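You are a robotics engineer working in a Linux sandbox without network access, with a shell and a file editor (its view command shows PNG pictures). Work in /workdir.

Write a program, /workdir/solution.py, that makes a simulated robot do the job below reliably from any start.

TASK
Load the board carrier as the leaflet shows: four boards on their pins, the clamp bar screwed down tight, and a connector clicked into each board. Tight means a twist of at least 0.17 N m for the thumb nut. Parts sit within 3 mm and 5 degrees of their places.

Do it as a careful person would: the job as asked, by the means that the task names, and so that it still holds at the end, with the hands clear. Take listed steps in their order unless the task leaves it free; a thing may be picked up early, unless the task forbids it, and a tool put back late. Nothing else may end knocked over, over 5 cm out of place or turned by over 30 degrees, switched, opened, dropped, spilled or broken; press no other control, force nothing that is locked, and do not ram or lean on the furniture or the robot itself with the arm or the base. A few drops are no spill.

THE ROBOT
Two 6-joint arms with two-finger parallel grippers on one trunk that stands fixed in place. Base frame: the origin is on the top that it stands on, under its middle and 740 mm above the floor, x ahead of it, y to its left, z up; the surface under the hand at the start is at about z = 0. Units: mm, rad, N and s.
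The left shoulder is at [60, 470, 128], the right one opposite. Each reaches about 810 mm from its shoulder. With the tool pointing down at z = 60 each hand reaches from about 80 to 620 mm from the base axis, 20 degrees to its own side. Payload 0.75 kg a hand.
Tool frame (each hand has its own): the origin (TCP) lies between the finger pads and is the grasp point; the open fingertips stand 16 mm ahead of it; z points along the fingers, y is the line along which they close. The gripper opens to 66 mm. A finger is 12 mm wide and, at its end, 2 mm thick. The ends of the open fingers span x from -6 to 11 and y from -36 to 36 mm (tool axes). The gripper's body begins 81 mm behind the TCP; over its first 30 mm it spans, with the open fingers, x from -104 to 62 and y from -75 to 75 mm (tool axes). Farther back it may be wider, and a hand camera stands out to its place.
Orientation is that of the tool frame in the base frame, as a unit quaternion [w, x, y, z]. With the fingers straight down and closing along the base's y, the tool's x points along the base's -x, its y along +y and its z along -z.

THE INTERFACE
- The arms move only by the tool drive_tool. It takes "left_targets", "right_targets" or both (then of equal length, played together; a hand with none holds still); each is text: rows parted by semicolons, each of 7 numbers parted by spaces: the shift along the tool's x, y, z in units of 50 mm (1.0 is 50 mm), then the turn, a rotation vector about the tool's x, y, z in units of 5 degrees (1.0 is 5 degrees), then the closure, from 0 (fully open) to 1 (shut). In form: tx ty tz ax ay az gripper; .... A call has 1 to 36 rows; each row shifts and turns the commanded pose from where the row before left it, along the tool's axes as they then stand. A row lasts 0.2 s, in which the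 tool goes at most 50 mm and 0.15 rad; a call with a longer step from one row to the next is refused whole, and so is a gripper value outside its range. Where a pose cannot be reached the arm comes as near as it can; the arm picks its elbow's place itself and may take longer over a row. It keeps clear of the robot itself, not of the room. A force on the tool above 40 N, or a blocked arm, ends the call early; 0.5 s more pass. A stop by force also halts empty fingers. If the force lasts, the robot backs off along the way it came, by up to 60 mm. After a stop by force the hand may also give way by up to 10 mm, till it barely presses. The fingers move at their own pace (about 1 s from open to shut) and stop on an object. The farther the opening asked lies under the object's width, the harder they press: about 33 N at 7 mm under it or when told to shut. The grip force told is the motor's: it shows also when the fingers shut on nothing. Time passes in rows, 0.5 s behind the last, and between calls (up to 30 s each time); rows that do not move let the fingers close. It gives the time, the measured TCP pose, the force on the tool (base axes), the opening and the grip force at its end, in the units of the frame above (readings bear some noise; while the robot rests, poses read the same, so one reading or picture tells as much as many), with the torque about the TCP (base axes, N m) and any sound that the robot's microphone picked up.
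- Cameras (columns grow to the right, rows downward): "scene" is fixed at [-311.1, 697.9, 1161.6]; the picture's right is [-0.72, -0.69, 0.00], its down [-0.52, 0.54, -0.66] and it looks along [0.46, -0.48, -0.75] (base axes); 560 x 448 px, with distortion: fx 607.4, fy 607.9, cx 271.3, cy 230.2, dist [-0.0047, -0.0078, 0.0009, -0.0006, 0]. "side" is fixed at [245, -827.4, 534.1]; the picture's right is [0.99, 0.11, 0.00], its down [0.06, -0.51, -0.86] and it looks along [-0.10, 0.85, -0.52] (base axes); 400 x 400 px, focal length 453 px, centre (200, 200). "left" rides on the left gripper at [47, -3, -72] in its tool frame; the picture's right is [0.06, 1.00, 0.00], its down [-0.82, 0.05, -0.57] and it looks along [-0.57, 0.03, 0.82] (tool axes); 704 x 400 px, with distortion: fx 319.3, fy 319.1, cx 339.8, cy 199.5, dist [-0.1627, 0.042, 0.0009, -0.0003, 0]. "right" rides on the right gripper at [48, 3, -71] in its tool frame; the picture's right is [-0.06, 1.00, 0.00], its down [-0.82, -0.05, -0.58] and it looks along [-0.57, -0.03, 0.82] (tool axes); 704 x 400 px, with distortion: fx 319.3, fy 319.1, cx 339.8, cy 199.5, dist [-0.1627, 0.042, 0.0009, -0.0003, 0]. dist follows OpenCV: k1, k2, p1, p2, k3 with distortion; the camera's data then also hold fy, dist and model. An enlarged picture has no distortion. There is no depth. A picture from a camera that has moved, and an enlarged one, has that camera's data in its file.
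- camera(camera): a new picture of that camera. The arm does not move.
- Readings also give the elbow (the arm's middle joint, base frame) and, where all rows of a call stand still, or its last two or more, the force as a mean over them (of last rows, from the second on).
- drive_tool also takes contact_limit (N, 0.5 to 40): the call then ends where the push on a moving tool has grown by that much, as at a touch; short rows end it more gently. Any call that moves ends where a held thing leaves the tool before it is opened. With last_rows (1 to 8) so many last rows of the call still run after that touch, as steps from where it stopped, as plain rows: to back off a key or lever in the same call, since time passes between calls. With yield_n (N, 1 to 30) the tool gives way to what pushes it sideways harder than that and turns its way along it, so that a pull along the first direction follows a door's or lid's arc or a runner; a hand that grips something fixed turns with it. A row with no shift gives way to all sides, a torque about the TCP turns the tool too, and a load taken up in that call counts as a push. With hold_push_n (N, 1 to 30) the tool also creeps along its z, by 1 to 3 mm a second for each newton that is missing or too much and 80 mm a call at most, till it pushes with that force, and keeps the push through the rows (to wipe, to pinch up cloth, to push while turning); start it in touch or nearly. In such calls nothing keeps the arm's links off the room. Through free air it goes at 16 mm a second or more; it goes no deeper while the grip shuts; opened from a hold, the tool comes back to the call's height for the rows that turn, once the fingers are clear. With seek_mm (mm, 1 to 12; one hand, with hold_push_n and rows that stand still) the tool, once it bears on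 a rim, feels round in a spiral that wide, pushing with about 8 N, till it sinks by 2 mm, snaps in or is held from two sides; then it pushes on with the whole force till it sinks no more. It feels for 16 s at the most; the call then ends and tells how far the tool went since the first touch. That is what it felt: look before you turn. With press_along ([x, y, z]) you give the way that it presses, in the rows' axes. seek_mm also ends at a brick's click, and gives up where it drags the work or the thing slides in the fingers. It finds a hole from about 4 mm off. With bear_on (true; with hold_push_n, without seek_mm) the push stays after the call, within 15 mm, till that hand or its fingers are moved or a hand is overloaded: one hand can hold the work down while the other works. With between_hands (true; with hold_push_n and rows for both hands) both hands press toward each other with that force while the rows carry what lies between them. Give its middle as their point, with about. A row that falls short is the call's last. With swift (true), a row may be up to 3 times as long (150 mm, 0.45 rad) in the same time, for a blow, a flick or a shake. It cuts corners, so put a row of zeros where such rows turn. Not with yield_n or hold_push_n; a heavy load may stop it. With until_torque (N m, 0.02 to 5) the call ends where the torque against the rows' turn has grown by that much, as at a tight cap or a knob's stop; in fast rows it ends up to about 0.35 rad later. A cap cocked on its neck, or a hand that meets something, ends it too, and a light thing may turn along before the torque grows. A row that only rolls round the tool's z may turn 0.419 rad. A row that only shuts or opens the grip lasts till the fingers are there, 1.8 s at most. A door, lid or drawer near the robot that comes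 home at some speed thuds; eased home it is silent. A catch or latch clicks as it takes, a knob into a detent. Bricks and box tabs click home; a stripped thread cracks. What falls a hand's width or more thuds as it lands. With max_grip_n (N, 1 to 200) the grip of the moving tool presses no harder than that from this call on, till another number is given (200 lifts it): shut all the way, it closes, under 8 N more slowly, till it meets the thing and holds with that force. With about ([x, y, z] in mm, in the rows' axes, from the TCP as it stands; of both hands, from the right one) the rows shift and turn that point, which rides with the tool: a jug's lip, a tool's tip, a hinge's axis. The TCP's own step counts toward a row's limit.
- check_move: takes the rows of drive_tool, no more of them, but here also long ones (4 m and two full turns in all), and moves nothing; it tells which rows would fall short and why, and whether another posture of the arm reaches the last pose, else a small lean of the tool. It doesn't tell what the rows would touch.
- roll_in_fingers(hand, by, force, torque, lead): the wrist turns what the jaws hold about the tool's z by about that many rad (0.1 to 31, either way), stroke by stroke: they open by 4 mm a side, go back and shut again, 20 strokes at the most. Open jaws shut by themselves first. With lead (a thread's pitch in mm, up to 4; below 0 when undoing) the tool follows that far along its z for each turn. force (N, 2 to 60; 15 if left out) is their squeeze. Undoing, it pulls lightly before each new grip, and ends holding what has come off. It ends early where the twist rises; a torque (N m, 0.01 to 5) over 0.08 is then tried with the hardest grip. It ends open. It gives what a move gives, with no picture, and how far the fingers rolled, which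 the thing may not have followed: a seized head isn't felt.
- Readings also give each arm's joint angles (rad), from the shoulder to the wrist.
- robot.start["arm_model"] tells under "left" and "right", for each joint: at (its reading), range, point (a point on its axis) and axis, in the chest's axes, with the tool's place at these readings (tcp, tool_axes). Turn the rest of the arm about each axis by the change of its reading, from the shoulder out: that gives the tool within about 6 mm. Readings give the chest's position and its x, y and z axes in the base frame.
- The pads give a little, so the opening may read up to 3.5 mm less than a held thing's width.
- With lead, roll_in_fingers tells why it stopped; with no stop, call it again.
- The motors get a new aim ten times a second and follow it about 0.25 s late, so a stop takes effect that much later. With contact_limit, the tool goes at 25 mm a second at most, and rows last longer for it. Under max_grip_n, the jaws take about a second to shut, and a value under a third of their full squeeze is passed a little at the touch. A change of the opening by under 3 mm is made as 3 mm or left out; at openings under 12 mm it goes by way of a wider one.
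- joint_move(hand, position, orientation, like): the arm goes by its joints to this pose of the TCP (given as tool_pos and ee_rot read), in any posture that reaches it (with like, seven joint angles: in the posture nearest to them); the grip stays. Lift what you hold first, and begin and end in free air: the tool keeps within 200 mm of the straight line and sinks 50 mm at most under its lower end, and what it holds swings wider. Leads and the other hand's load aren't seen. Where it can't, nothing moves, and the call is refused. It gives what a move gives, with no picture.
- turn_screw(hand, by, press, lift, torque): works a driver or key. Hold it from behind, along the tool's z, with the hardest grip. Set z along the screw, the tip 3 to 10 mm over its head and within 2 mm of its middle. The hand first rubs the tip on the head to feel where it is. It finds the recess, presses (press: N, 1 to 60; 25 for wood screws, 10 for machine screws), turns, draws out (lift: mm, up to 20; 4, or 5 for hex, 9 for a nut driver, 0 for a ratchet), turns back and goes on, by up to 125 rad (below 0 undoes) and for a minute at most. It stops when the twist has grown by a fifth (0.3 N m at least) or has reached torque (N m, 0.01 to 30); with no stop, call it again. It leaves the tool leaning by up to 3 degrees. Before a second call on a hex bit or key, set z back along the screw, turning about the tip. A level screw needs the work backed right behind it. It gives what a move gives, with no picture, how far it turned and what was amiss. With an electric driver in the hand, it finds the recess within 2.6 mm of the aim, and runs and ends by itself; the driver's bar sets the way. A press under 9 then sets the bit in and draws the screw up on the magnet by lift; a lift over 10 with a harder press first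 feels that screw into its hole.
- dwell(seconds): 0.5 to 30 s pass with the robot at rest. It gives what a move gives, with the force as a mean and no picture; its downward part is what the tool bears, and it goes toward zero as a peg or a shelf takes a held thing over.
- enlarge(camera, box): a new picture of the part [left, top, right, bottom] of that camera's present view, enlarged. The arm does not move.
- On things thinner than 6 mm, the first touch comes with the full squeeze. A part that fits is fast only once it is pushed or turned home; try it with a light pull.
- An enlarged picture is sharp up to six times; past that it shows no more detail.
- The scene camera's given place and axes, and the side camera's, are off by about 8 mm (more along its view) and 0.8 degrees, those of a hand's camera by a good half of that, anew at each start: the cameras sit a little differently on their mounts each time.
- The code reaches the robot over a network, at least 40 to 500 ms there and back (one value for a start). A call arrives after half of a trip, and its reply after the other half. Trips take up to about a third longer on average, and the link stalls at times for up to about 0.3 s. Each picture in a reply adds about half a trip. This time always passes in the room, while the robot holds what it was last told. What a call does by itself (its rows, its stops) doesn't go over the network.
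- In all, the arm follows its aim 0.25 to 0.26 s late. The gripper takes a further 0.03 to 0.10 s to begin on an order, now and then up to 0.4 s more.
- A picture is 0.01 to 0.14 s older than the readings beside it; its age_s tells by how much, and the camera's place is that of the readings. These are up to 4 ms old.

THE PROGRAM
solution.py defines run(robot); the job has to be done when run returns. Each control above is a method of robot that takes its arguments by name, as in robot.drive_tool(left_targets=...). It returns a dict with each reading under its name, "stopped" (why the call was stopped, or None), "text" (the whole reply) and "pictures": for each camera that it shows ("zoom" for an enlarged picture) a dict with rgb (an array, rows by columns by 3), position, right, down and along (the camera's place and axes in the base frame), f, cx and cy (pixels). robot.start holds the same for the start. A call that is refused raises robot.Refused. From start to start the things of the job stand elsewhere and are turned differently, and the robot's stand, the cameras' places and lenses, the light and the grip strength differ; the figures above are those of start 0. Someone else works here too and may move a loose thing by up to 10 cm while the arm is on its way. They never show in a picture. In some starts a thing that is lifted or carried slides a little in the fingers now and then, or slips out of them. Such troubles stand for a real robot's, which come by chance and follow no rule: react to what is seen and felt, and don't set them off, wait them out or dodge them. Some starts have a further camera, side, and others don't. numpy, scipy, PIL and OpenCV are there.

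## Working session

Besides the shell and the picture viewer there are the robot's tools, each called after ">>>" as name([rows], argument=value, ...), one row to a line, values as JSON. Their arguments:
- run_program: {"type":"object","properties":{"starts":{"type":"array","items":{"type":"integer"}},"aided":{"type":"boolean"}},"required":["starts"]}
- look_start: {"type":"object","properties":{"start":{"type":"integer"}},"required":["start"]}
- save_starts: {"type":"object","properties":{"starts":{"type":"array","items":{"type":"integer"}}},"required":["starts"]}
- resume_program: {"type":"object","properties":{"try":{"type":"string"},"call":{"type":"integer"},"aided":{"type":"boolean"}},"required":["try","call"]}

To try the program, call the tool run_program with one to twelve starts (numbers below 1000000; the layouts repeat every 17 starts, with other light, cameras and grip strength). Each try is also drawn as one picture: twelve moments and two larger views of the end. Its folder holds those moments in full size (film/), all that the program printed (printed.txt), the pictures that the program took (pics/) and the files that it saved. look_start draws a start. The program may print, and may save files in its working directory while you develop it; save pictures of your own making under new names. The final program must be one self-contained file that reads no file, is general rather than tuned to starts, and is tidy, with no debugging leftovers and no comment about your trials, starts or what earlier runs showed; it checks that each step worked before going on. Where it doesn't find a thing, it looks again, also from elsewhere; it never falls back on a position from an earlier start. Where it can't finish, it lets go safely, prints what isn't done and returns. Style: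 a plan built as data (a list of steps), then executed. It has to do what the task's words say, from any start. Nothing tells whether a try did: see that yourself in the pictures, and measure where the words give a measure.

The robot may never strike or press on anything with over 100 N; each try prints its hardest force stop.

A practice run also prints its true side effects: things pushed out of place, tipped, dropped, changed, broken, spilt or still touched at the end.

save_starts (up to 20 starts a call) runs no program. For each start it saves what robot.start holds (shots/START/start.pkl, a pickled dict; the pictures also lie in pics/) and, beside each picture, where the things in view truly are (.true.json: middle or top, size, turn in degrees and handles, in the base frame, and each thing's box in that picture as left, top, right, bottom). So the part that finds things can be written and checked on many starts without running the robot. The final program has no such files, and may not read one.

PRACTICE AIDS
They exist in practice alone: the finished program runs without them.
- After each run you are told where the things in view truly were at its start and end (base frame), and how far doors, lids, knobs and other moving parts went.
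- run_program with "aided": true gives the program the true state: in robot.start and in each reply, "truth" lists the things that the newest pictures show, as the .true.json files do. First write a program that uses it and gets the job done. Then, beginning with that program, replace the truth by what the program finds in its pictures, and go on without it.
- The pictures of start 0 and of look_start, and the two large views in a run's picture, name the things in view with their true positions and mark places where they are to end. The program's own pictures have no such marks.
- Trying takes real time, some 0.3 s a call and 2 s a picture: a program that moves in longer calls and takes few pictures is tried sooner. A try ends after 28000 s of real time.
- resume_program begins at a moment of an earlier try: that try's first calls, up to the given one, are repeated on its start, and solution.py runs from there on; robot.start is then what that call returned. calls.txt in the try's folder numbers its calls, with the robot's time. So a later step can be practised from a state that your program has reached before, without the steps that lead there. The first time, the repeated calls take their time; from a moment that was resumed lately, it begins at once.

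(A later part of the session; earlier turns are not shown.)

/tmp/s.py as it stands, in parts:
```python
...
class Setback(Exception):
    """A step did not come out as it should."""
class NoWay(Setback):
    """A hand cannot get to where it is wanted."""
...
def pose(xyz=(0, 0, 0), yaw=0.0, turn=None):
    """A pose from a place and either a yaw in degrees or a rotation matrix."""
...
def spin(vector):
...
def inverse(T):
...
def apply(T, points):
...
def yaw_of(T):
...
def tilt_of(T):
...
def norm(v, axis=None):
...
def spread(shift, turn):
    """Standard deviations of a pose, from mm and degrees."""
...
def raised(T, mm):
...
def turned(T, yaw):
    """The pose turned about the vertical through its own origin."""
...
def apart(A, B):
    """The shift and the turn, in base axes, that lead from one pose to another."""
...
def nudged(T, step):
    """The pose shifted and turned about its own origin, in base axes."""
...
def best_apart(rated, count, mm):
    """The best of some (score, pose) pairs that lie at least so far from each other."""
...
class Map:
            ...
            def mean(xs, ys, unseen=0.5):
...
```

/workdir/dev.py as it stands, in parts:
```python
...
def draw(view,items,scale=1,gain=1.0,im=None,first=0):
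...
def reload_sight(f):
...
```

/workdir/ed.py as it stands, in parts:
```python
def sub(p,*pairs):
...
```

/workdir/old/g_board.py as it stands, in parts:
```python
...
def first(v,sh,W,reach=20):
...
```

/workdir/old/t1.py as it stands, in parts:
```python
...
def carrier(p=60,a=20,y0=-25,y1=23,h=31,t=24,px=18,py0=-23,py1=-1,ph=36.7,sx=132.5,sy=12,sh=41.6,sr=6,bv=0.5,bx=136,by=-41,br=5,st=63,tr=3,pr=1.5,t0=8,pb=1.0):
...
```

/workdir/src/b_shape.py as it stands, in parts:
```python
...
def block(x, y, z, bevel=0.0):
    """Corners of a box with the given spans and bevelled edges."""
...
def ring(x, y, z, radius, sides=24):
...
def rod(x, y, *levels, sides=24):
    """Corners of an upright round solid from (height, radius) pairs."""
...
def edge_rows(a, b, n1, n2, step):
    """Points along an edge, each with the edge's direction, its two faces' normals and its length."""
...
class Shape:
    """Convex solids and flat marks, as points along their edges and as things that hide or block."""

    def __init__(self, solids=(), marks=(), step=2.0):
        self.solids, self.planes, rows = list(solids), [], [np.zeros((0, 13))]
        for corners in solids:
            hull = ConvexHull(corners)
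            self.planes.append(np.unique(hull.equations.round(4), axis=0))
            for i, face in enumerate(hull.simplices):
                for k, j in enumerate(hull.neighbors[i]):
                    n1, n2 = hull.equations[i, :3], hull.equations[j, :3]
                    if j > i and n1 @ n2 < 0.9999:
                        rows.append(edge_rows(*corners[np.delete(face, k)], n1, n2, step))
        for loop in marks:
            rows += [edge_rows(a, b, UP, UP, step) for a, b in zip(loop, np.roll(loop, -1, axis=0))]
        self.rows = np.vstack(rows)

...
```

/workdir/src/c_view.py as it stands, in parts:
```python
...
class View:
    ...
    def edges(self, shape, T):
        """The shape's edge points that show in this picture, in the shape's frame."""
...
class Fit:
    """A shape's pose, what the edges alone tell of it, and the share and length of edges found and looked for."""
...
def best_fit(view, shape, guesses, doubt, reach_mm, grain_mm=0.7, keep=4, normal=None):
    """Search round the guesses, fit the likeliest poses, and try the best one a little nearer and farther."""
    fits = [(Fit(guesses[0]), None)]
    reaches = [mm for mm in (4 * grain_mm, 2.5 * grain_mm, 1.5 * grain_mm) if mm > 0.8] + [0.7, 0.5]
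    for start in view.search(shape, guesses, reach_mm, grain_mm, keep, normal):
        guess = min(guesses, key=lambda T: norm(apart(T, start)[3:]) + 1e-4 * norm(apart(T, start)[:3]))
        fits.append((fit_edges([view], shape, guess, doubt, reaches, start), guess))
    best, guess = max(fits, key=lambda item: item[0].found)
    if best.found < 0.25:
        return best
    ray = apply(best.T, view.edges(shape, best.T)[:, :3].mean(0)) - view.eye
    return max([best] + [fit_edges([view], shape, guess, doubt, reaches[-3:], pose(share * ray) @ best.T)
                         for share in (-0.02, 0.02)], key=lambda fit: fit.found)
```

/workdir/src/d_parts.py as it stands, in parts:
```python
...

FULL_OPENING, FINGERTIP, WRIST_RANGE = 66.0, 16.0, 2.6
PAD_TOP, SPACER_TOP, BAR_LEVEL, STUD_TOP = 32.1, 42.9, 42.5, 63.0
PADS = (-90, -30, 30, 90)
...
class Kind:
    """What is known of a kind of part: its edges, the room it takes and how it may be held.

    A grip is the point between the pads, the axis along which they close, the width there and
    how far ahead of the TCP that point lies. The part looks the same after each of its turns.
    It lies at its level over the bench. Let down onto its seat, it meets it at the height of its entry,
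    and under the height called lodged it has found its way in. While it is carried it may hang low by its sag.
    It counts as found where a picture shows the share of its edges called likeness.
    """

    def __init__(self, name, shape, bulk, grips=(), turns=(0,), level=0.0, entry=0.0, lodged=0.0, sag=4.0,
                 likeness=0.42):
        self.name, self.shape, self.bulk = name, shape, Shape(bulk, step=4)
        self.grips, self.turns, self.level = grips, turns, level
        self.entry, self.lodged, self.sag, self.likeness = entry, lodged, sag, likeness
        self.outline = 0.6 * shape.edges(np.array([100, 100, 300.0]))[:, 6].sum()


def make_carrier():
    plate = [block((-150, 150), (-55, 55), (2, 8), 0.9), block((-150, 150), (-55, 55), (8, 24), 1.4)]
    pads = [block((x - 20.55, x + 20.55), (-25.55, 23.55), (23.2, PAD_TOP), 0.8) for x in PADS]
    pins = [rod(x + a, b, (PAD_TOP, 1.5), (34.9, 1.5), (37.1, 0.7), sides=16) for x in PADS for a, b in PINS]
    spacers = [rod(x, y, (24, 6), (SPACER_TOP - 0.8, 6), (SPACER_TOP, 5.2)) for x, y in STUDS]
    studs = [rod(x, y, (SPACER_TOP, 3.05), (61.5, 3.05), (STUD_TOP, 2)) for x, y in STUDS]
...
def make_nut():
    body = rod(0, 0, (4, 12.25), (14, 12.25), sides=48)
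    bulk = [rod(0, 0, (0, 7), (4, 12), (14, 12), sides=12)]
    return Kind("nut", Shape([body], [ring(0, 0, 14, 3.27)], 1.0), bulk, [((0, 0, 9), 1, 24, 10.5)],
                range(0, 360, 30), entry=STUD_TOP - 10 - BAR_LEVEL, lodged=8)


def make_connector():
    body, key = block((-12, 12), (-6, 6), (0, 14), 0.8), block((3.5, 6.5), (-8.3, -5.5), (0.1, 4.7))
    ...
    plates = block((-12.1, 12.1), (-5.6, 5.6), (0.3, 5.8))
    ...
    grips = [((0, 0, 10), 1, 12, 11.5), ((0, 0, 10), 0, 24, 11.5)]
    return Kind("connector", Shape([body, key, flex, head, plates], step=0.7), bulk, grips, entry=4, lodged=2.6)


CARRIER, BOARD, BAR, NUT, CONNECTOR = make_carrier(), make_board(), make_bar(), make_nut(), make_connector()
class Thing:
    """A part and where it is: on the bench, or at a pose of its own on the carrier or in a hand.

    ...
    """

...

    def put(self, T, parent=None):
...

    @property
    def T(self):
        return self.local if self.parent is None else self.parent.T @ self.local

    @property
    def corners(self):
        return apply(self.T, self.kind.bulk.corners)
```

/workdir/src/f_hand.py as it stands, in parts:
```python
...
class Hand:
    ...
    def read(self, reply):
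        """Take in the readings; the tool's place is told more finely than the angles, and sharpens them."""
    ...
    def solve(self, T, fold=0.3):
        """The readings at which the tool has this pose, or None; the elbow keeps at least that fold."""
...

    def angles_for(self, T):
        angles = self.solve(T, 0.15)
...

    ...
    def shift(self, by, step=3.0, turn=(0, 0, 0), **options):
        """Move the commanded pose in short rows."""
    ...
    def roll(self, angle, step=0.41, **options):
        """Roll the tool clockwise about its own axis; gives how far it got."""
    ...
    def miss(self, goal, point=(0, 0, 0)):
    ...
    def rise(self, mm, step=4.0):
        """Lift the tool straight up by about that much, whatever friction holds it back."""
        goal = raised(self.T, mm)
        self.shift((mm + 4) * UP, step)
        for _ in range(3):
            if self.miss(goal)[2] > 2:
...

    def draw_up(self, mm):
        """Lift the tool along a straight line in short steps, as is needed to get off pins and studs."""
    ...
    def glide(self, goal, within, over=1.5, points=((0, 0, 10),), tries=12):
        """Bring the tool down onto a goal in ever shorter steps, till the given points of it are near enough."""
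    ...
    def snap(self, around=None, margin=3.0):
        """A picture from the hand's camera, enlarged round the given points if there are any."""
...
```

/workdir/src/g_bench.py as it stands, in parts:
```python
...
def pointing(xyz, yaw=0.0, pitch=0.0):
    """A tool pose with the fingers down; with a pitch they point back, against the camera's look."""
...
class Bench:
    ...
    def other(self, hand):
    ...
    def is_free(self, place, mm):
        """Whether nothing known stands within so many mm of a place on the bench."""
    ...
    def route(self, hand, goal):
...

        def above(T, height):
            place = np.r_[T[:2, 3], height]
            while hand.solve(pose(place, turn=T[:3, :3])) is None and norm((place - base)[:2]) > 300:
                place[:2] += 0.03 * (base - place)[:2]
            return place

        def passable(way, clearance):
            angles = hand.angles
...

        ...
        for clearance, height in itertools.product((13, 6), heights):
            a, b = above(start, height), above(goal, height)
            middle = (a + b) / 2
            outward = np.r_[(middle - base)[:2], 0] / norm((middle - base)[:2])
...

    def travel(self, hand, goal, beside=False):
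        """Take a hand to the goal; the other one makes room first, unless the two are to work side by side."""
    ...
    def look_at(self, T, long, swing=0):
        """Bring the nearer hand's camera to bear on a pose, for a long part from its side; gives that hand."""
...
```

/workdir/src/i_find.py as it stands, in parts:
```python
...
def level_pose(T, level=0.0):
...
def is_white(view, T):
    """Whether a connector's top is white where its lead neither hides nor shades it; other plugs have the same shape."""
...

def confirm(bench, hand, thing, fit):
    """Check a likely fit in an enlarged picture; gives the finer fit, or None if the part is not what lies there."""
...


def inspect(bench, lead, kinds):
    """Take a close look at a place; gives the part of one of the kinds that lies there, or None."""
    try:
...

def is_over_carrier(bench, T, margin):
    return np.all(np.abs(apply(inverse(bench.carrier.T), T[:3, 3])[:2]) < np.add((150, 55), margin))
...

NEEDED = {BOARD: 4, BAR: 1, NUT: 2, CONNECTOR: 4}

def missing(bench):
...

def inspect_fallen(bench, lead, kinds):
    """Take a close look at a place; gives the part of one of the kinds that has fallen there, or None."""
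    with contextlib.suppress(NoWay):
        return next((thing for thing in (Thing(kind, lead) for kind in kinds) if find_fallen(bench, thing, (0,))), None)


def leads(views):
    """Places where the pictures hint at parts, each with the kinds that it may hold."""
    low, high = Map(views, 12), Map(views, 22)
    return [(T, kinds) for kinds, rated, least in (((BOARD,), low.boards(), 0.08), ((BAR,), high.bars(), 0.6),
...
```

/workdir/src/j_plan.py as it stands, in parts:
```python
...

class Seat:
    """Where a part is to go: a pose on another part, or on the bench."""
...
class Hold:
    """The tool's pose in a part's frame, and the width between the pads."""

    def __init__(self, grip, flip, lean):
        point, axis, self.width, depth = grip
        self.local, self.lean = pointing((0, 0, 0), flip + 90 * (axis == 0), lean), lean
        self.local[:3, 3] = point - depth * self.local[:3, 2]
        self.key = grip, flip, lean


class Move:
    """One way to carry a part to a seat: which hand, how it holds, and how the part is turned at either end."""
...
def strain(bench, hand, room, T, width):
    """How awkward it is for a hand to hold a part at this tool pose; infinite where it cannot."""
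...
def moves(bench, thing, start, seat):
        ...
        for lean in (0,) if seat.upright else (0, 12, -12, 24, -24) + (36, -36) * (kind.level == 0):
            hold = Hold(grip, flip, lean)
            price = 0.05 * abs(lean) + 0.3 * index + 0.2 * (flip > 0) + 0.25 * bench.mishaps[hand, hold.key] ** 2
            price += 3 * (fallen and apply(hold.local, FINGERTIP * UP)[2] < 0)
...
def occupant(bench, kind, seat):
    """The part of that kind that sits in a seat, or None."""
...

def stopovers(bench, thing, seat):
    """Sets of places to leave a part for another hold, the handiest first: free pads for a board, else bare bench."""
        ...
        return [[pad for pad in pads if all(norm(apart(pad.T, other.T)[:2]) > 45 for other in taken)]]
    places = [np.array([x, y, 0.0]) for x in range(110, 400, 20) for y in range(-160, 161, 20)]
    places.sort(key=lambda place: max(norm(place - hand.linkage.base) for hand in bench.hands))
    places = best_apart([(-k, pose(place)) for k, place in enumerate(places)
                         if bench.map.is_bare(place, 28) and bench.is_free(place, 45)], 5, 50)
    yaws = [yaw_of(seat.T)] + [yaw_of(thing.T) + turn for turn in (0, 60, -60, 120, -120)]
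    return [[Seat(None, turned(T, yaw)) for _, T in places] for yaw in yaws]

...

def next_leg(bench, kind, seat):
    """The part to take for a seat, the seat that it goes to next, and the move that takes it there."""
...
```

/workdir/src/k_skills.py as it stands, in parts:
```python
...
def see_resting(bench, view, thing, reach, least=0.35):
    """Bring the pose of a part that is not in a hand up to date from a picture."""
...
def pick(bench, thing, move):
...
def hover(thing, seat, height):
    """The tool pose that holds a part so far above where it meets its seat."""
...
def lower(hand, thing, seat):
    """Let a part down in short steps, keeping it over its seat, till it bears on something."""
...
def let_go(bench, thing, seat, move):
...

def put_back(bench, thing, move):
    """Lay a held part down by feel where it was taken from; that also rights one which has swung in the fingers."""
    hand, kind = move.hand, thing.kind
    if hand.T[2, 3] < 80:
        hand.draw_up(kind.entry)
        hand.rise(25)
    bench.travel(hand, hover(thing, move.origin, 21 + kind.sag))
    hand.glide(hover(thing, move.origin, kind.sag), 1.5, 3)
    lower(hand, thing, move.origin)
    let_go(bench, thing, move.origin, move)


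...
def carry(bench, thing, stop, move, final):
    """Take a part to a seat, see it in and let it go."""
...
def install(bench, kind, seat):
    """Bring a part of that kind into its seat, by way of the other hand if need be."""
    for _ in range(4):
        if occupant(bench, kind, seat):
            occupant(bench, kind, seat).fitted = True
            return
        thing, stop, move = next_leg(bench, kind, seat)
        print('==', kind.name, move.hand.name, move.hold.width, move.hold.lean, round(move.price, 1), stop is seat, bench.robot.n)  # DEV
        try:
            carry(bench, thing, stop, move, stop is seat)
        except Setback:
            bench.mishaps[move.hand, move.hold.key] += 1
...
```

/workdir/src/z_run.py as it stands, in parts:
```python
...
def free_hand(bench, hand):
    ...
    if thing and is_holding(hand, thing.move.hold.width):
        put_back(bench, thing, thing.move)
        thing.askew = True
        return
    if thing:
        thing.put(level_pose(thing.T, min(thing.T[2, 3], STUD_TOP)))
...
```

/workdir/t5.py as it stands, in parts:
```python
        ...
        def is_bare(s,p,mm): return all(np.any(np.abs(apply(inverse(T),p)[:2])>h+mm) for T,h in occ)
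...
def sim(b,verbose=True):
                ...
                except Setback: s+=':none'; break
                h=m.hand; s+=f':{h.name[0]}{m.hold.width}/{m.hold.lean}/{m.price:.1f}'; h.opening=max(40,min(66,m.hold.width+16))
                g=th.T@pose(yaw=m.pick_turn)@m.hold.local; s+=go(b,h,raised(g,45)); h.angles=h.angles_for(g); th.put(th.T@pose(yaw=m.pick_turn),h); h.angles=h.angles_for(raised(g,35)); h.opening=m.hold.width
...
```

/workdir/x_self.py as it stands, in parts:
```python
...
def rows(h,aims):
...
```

View /workdir/v/a.png

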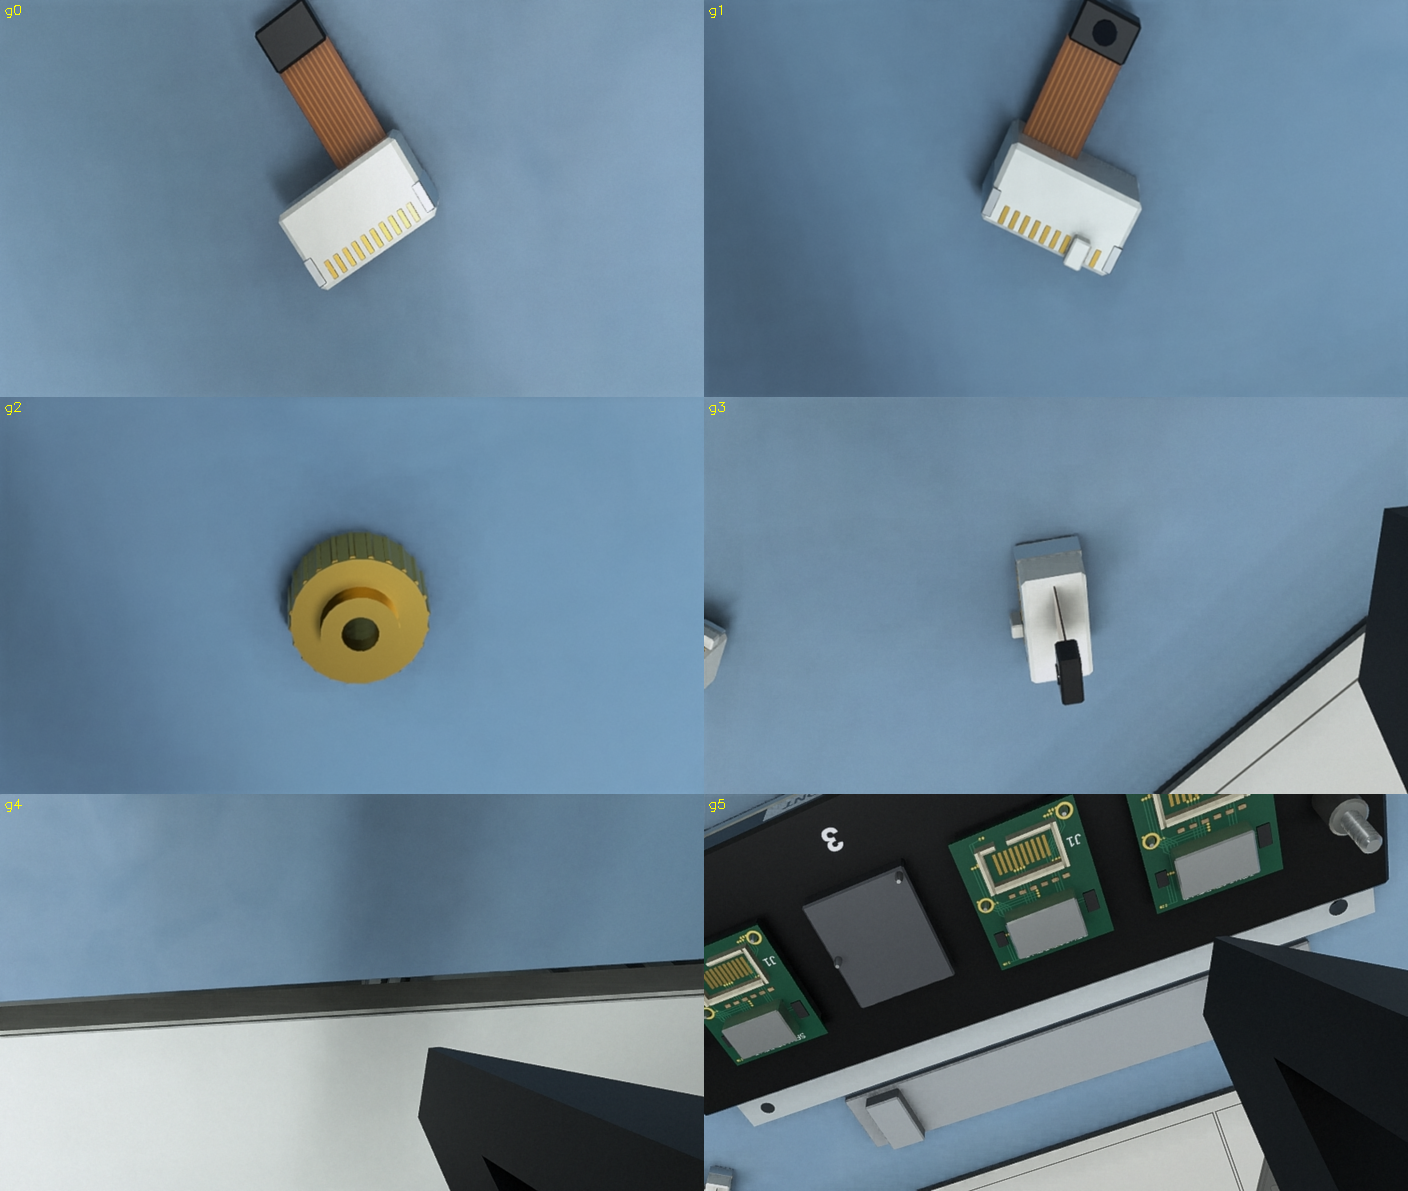

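```bash
cd /workdir; python3 - <<'EOF'
from ed import sub
sub('b_shape.py',
('''    """Convex solids and flat marks, as points along their edges and as things that hide or block."""''',
 '''    """Convex solids and level marks, as points along their edges and as things that hide or block.

    A mark shows from the side on which its loop runs anticlockwise.
    """'''),
('''            rows += [edge_rows(a, b, UP, UP, step) for a, b in zip(loop, np.roll(loop, -1, axis=0))]''',
 '''            facing = np.sign(np.cross(loop[1] - loop[0], loop[2] - loop[1])[2]) * UP
            rows += [edge_rows(a, b, facing, facing, step) for a, b in zip(loop, np.roll(loop, -1, axis=0))]'''))
sub('c_view.py',
('''    if best.found < 0.25:
        return best
    ray = apply(best.T, view.edges(shape, best.T)[:, :3].mean(0)) - view.eye
''','''    rows = view.edges(shape, best.T)
    if best.found < 0.25 or len(rows) == 0:
        return best
    ray = apply(best.T, rows[:, :3].mean(0)) - view.eye
'''))
sub('d_parts.py',
('''    It counts as found where a picture shows the share of its edges called likeness.
''','''    It counts as found where a picture shows the share of its edges called likeness.
    Its falls are the ways in which it can lie tipped over, as turns about its x and y in degrees.
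'''),
('''                 likeness=0.42):''','''                 likeness=0.45, falls=()):'''),
('''        self.outline = 0.6 * shape.edges(np.array([100, 100, 300.0]))[:, 6].sum()
''','''        self.outline = 0.6 * shape.edges(np.array([100, 100, 300.0]))[:, 6].sum()
        self.lies = [self.laid(spin(np.radians([*fall, 0])), np.zeros(3)) for fall in ((0, 0), *falls)]

    def laid(self, turn, place):
        """The pose in which a part with that attitude stands round a place and rests on its level."""
        corners = self.bulk.corners @ turn.T
        return pose(place - np.r_[(corners.min(0) + corners.max(0))[:2] / 2, corners[:, 2].min()], turn=turn)
'''),
('''    body = rod(0, 0, (4, 12.25), (14, 12.25), sides=48)
    bulk = [rod(0, 0, (0, 7), (4, 12), (14, 12), sides=12)]
    return Kind("nut", Shape([body], [ring(0, 0, 14, 3.27)], 1.0), bulk, [((0, 0, 9), 1, 24, 10.5)],
                range(0, 360, 30), entry=STUD_TOP - 10 - BAR_LEVEL, lodged=8)''',
'''    body, collar = rod(0, 0, (4, 12.25), (14, 12.25), sides=48), rod(0, 0, (0, 7), (4, 7))
    shape = Shape([body, collar], [ring(0, 0, 14, 3.27), ring(0, 0, 0, 3.27)[::-1]], 1.0)
    bulk = [rod(0, 0, (0, 7), (4, 12), (14, 12), sides=12)]
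    return Kind("nut", shape, bulk, [((0, 0, 9), 1, 24, 10.5)], range(0, 360, 30), entry=STUD_TOP - 10 - BAR_LEVEL,
                lodged=8, falls=((180, 0), (90, 0), (39, 0)))'''),
('''bulk, grips, entry=4, lodged=2.6)''','''bulk, grips, entry=4, lodged=2.6,
                falls=((-90, 0), (100, 0), (0, -92), (0, 90), (0, 118)))'''),
('''    @property
    def corners(self):
        return apply(self.T, self.kind.bulk.corners)
''','''    @property
    def corners(self):
        return apply(self.T, self.kind.bulk.corners)

    @property
    def tipped(self):
        return bool(self.kind.lies[1:]) and tilt_of(self.T) > TIPPED
'''),
('''FULL_OPENING, FINGERTIP, WRIST_RANGE = 66.0, 16.0, 2.6
''','''FULL_OPENING, FINGERTIP, WRIST_RANGE, TIPPED = 66.0, 16.0, 2.6, 32
'''))
sub('f_hand.py',
('''    def angles_for(self, T):''','''    def drawn_in(self, T, fold=0.3):
        """The pose, moved toward the shoulder as far as is needed to reach it."""
        while self.solve(T, fold) is None and norm((self.linkage.base - T[:3, 3])[:2]) > 300:
            T = pose((self.linkage.base - T[:3, 3]) * [0.02, 0.02, 0]) @ T
        return T

    def angles_for(self, T):'''),
('''        """Lift the tool straight up by about that much, whatever friction holds it back."""
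        goal = raised(self.T, mm)
        self.shift((mm + 4) * UP, step)
''','''        """Lift the tool by about that much, whatever friction holds it back; straight up, if the arm reaches there."""
        goal = self.drawn_in(raised(self.T, mm), 0.22)
        self.shift(self.miss(goal) + 4 * UP, step)
'''))
sub('g_bench.py',
('''        def above(T, height):
            place = np.r_[T[:2, 3], height]
            while hand.solve(pose(place, turn=T[:3, :3])) is None and norm((place - base)[:2]) > 300:
                place[:2] += 0.03 * (base - place)[:2]
            return place

''',''),
('''            a, b = above(start, height), above(goal, height)
''','''            a, b = (hand.drawn_in(raised(T, height - T[2, 3]))[:3, 3] for T in (start, goal))
'''))
s=open('src/i_find.py').read()
a=s.index('def confirm('); b=s.index('def inspect(')
s=s[:a]+'''def is_alike(view, kind, fit):
    """Whether a fit shows a part of that kind."""
    plug = kind is CONNECTOR and tilt_of(fit.T) < TIPPED
    return fit.found > kind.likeness and fit.length > kind.outline and (not plug or is_white(view, fit.T))


def confirm(bench, hand, thing, fit):
    """Check a likely fit in an enlarged picture; gives the finer fit, or None if the part is not what lies there."""
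    if fit.found < 0.65 * thing.kind.likeness:
        return None
    view = hand.snap(apply(fit.T, thing.kind.bulk.corners), 10)
    fit = bench.sight(view, thing, [fit.T], spread(1.5, (0.7, 0.7, 2)), 2, 0.5, keep=2)
    return fit if is_alike(view, thing.kind, fit) else None


'''+s[b:]
a=s.index('def is_over_carrier('); b=s.index('NEEDED = {')
s=s[:a]+'''def is_over_carrier(bench, place, margin):
    return np.all(np.abs(apply(inverse(bench.carrier.T), place)[:2]) < np.add((150, 55), margin))


def fit_fallen(bench, view, thing, place, reach):
    """The best fit of a part that lies near a place on any of its sides, at any height, yaw and lean."""
    kind, fits = thing.kind, []

    def merit(fit):
        taken = any(norm(apart(other.T, fit.T)[:2]) < 12 for other in bench.things if other.kind is kind and other is not thing)
        return 0 if taken or apply(fit.T, kind.bulk.corners)[:, 2].min() < -9 else fit.found ** 2 * fit.length

    levels = range(2, 55 if is_over_carrier(bench, place, 30) else 20, 12)
    for lie in kind.lies:
        on_axis = kind is NUT and abs(lie[2, 2]) > 0.99
        yaws = yaw_of(thing.T) + np.arange(-24, 25, 2) if kind is BAR else range(0, 360, 360 if on_axis else 10)
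        guesses = [pose((*place[:2], level), yaw) @ lie for yaw in yaws for level in levels]
        fits.append(bench.sight(view, thing, guesses, spread(reach, 2), reach, 1.0, keep=5))
    level = max(fits, key=merit)
    away, step = (level.T[:3, 3] - view.eye) / view.depth(level.T[:3, 3]), 4 if kind is BAR else 12
    leans = np.radians(step) * np.vstack([np.zeros(3), ring(0, 0, 0, 1, 6), ring(0, 0, 0, 2, 10)])
    guesses = [nudged(turned(level.T, yaw * step / 2), np.r_[mm * away, lean])
               for lean in leans for yaw in (0, -1, 1) for mm in (0, -10, 10)]
    leaning = bench.sight(view, thing, guesses, spread(8, 8), 6, 0.7, None, 8)
    best = leaning if merit(leaning) > 1.15 * merit(level) else level
    return best if merit(best) else Fit(best.T)


def find_fallen(bench, hand, thing, place):
    """Search a picture round a place for a fallen part, then a closer one round the best fit; says whether it is there."""
    kind = thing.kind
    fit = Fit(pose((*place[:2], 12), yaw_of(thing.T)) @ kind.lies[0])
    for reach in (28, 14):
        corners = apply(fit.T, kind.bulk.corners)
        view = hand.snap(corners, reach + 10)
        fit = fit_fallen(bench, view, thing, (corners.min(0) + corners.max(0)) / 2, reach)
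        if fit.found < 0.6 * kind.likeness:
            return False
    if not is_alike(view, kind, fit):
        return False
    T = raised(fit.T, max(0.0, -apply(fit.T, kind.bulk.corners)[:, 2].min()))
    thing.put(T, bench.carrier if is_over_carrier(bench, T[:3, 3], 5) else None)
    thing.askew = True
    return True


def find_again(bench, thing):
    """Look for a part round where it was left askew, from several sides; if it is not there, it is struck off."""
    last = level_pose(thing.T, 12)
    places = [last[:3, 3]] + list(ring(*last[:3, 3], 48, 7))
    for swing in (0, 60, -60):
        with contextlib.suppress(NoWay):
            hand = bench.look_at(last, thing.kind is BAR, swing)
            if is_over_carrier(bench, last[:3, 3], 30):
                with contextlib.suppress(Setback):
                    see_resting(bench, hand.snap(bench.carrier.corners), bench.carrier, 12)
            if any(find_fallen(bench, hand, thing, place) for place in places):
                return True
    bench.things.remove(thing)
    return False


'''+s[b:]
a=s.index('def inspect_fallen('); b=s.index('def leads(')
s=s[:a]+'''def inspect_fallen(bench, lead, kinds):
    """Take a close look at a place; gives the missing part of one of the kinds that has fallen there, or None."""
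    things = [Thing(kind, lead) for kind in kinds if kind in missing(bench)]
    with contextlib.suppress(NoWay):
        hand = bench.look_at(level_pose(lead), BAR in kinds)
        return next((thing for thing in things if find_fallen(bench, hand, thing, lead[:3, 3])), None)


'''+s[b:]
open('src/i_find.py','w').write(s)
sub('j_plan.py',
('''    """The tool's pose in a part's frame, and the width between the pads."""

    def __init__(self, grip, flip, lean):
        point, axis, self.width, depth = grip
        self.local, self.lean = pointing((0, 0, 0), flip + 90 * (axis == 0), lean), lean
        self.local[:3, 3] = point - depth * self.local[:3, 2]
        self.key = grip, flip, lean
''','''    """The tool's pose in a part's frame, the width between the pads, and a key that tells it from other holds."""

    def __init__(self, local, width, key):
        self.local, self.width, self.key = local, width, key
'''),
('''            hold = Hold(grip, flip, lean)
''','''            point, axis, width, depth = grip
            hold = Hold(pointing(point, flip + 90 * (axis == 0), lean) @ pose(-depth * UP), width, (grip, flip, lean))
'''),
('''def stopovers(''','''def bare_places(bench, handiness):
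    """A few places apart on the bare bench, the handiest first."""
    found = []
    for place in sorted((np.array([x, y, 0.0]) for x in range(110, 400, 20) for y in range(-380, 381, 20)), key=handiness):
        if (len(found) < 5 and all(norm(place - other) > 50 for other in found)
                and bench.map.is_bare(place, 28) and bench.is_free(place, 45)):
            found.append(place)
    return found


def stopovers('''),
('''    places = [np.array([x, y, 0.0]) for x in range(110, 400, 20) for y in range(-160, 161, 20)]
    places.sort(key=lambda place: max(norm(place - hand.linkage.base) for hand in bench.hands))
    places = best_apart([(-k, pose(place)) for k, place in enumerate(places)
                         if bench.map.is_bare(place, 28) and bench.is_free(place, 45)], 5, 50)
''','''    places = bare_places(bench, lambda place: max(norm(place - hand.linkage.base) for hand in bench.hands))
'''),
('''[[Seat(None, turned(T, yaw)) for _, T in places] for yaw in yaws]''','''[[Seat(None, pose(place, yaw)) for place in places] for yaw in yaws]'''),
('''def next_leg(''','''def side_moves(bench, thing, T, pitch):
    """The ways to take a part that lies tipped over at a pose, with the hand pitched toward its top; the best first."""
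    point, _, width, _ = min(thing.kind.grips, key=lambda grip: abs(T[2, grip[1]]))
    place, top = apply(T, point), np.degrees(np.arctan2(T[1, 2], T[0, 2]))
    spare = place[2] - apply(T, thing.kind.bulk.corners)[:, 2].min() - 2 - 6 * np.sin(np.radians(pitch))
    room, depth, found = bench.room([thing]), FINGERTIP - np.clip(spare, 0, 4.5), []
    for hand, yaw in itertools.product(bench.hands, range(0, 360, 30 if tilt_of(T) > 150 else 360 if pitch else 180)):
        tool, key = pointing(place, top + yaw, pitch) @ pose(-depth * UP), (yaw, pitch)
        price = strain(bench, hand, room, tool, width) + 0.25 * bench.mishaps[hand, key] ** 2
        found.append(Move(price, hand, Hold(inverse(T) @ tool, width, key), 0, 0))
    return sorted((move for move in found if move.price < np.inf), key=lambda move: move.price)


def righting_leg(bench, thing):
    """Where to lay a part that has tipped over, and by which move.

    The hand takes it pitched one way and lays it down pitched the other way, up to a quarter turn nearer to upright.
    Where it has no room for that, it first takes the part as it lies to a place where it has.
    """
    room, tilt = bench.room([thing]), tilt_of(thing.T)
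    places = bare_places(bench, lambda place: norm(place - thing.T[:3, 3]))
    steep = min(RIGHTING_PITCH, tilt / 2)
    for pitch, turn in ((steep, min(tilt, 90)), (0, 0)):
        options = []
        for move, (rank, place), yaw in itertools.product(side_moves(bench, thing, thing.T, pitch)[:2], enumerate(places),
                                                          range(0, 360, 30)):
            T = thing.kind.laid((pointing(place, yaw, pitch - turn) @ inverse(move.hold.local))[:3, :3], place)
            price = move.price + 0.1 * rank + strain(bench, move.hand, room, T @ move.hold.local, move.hold.width)
            if price < np.inf and tilt_of(T) > TIPPED:
                price += min((after.price for after in side_moves(bench, thing, T, steep)), default=np.inf)
            options.append((price, Seat(None, T), move))
        if any(option[0] < 6 for option in options):
            return min(options, key=lambda option: option[0])[1:]
    raise NoWay(f"neither hand can set the {thing.kind.name} upright")


def next_leg('''),
('''class Seat:''','''RIGHTING_PITCH = 42


class Seat:'''))
sub('k_skills.py',
('''def put_back(bench, thing, move):
    """Lay a held part down by feel where it was taken from; that also rights one which has swung in the fingers."""
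    hand, kind = move.hand, thing.kind
    if hand.T[2, 3] < 80:
        hand.draw_up(kind.entry)
        hand.rise(25)
    bench.travel(hand, hover(thing, move.origin, 21 + kind.sag))
    hand.glide(hover(thing, move.origin, kind.sag), 1.5, 3)
    lower(hand, thing, move.origin)
    let_go(bench, thing, move.origin, move)
''','''def lay_down(bench, thing, stop, move):
    """Lay a held part down by feel; that also levels one which has swung in the fingers."""
    hand, kind = move.hand, thing.kind
    bench.travel(hand, hover(thing, stop, 21 + kind.sag))
    hand.glide(hover(thing, stop, kind.sag + 3), 1.5, 3)
    lower(hand, thing, stop)
    let_go(bench, thing, stop, move)
    thing.askew = True


def set_upright(bench, thing, stop, move):
    pick(bench, thing, move)
    lay_down(bench, thing, stop, move)
    if not find_again(bench, thing):
        raise Setback(f"the {thing.kind.name} is not where it was laid down")
'''),
('''    for _ in range(4):
        if occupant(bench, kind, seat):
            occupant(bench, kind, seat).fitted = True
            return
        thing, stop, move = next_leg(bench, kind, seat)
        print('==', kind.name, move.hand.name, move.hold.width, move.hold.lean, round(move.price, 1), stop is seat, bench.robot.n)  # DEV
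        try:
            carry(bench, thing, stop, move, stop is seat)
''','''    for _ in range(8):
        if occupant(bench, kind, seat):
            occupant(bench, kind, seat).fitted = True
            return
        tipped = next((thing for thing in bench.things if thing.kind is kind and thing.tipped), None)
        thing, stop, move = (tipped, *righting_leg(bench, tipped)) if tipped else next_leg(bench, kind, seat)
        print('==', kind.name, move.hand.name, move.hold.width, move.hold.key[-2:], round(move.price, 1), stop is seat, round(tilt_of(thing.T)), bench.robot.n)  # DEV
        try:
            if tipped:
                set_upright(bench, thing, stop, move)
            else:
                carry(bench, thing, stop, move, stop is seat)
'''))
sub('z_run.py',
('''        put_back(bench, thing, thing.move)
        thing.askew = True
        return
''','''        if hand.T[2, 3] < 80:
            hand.draw_up(thing.kind.entry)
            hand.rise(25)
        lay_down(bench, thing, thing.move.origin, thing.move)
        return
'''))
EOF
sed -i 's/{m.hold.lean}/{m.hold.key[-1]}/' t5.py; grep -ln "hold.lean\|Hold(" *.py | head
cat > t10.py <<'EOF'
import sys; from dev import *
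class B:
    def __init__(s): s.things=[]; s.carrier=Thing(CARRIER,pose((290,-24,0),77))
    def sight(s,view,thing,guesses,doubt,reach,grain=0.7,normal=UP,keep=4):
        f=best_fit(view,thing.kind.shape,guesses,doubt,reach,grain,keep,normal); print(f'{f.found:.2f}/{f.length:.0f}/{tilt_of(f.T):.0f}',end=' '); return f
L=[('040_start51',614),('040_start53',326),('040_start53',313),('040_start51',341),('040_start54',180),('039_start47',8)]
for k,(r,n) in enumerate(L):
    D=reload_sight(f'runs/{r}/o/{n:03d}.pkl'); v=D['view']; b=B(); th=Thing(D['kind'],D['T']); t=time.time()
    if k==4: b.carrier=Thing(CARRIER,pose((246,-36,0),78))
    f=fit_fallen(b,v,th,th.corners.mean(0),14 if k==2 else 28); print('->',round(f.found,2),f.T[:3,3].round(1),round(tilt_of(f.T)),round(apply(f.T,th.kind.bulk.corners)[:,2].min(),1),round(time.time()-t,1))
    cv2.imwrite(f'v/g{k}.png',draw(v,[(th.kind.shape,f.T)]))
EOF
python3 t10.py; python3 tile.py v/a.png 3 0.66 v/g[0-5].png
```

```text
t7.py
x_slip.py
0.29/281/1 0.35/356/92 0.74/335/103 0.27/292/92 0.24/296/89 0.23/285/117 0.75/334/103 -> 0.74 [ 256.  -402.2   10.4] 103 -0.5 1.8
0.43/277/1 0.70/354/91 0.49/343/100 0.30/275/93 0.28/303/89 0.28/288/117 0.55/315/102 -> 0.7 [ 398.  -233.2    8.5] 91 2.2 1.9
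0.72/138/0 0.72/204/180 0.34/135/89 0.38/132/38 0.74/204/180 -> 0.72 [ 459.4 -326.3   14.2] 180 0.1 0.9
0.58/293/0 0.20/179/89 0.28/188/96 0.33/296/93 0.27/310/89 0.32/283/118 0.74/57/1 -> 0.58 [ 367.  -228.7    4.6] 0 4.5 1.9
0.00/0/0 0.00/0/180 0.32/88/89 0.29/33/39 0.71/96/84 -> 0.71 [ 216.4 -167.    39.8] 84 28.5 0.7
0.47/834/6 0.75/912/14 -> 0.75 [283.3 300.1   9. ] 14 3.5 0.7
```

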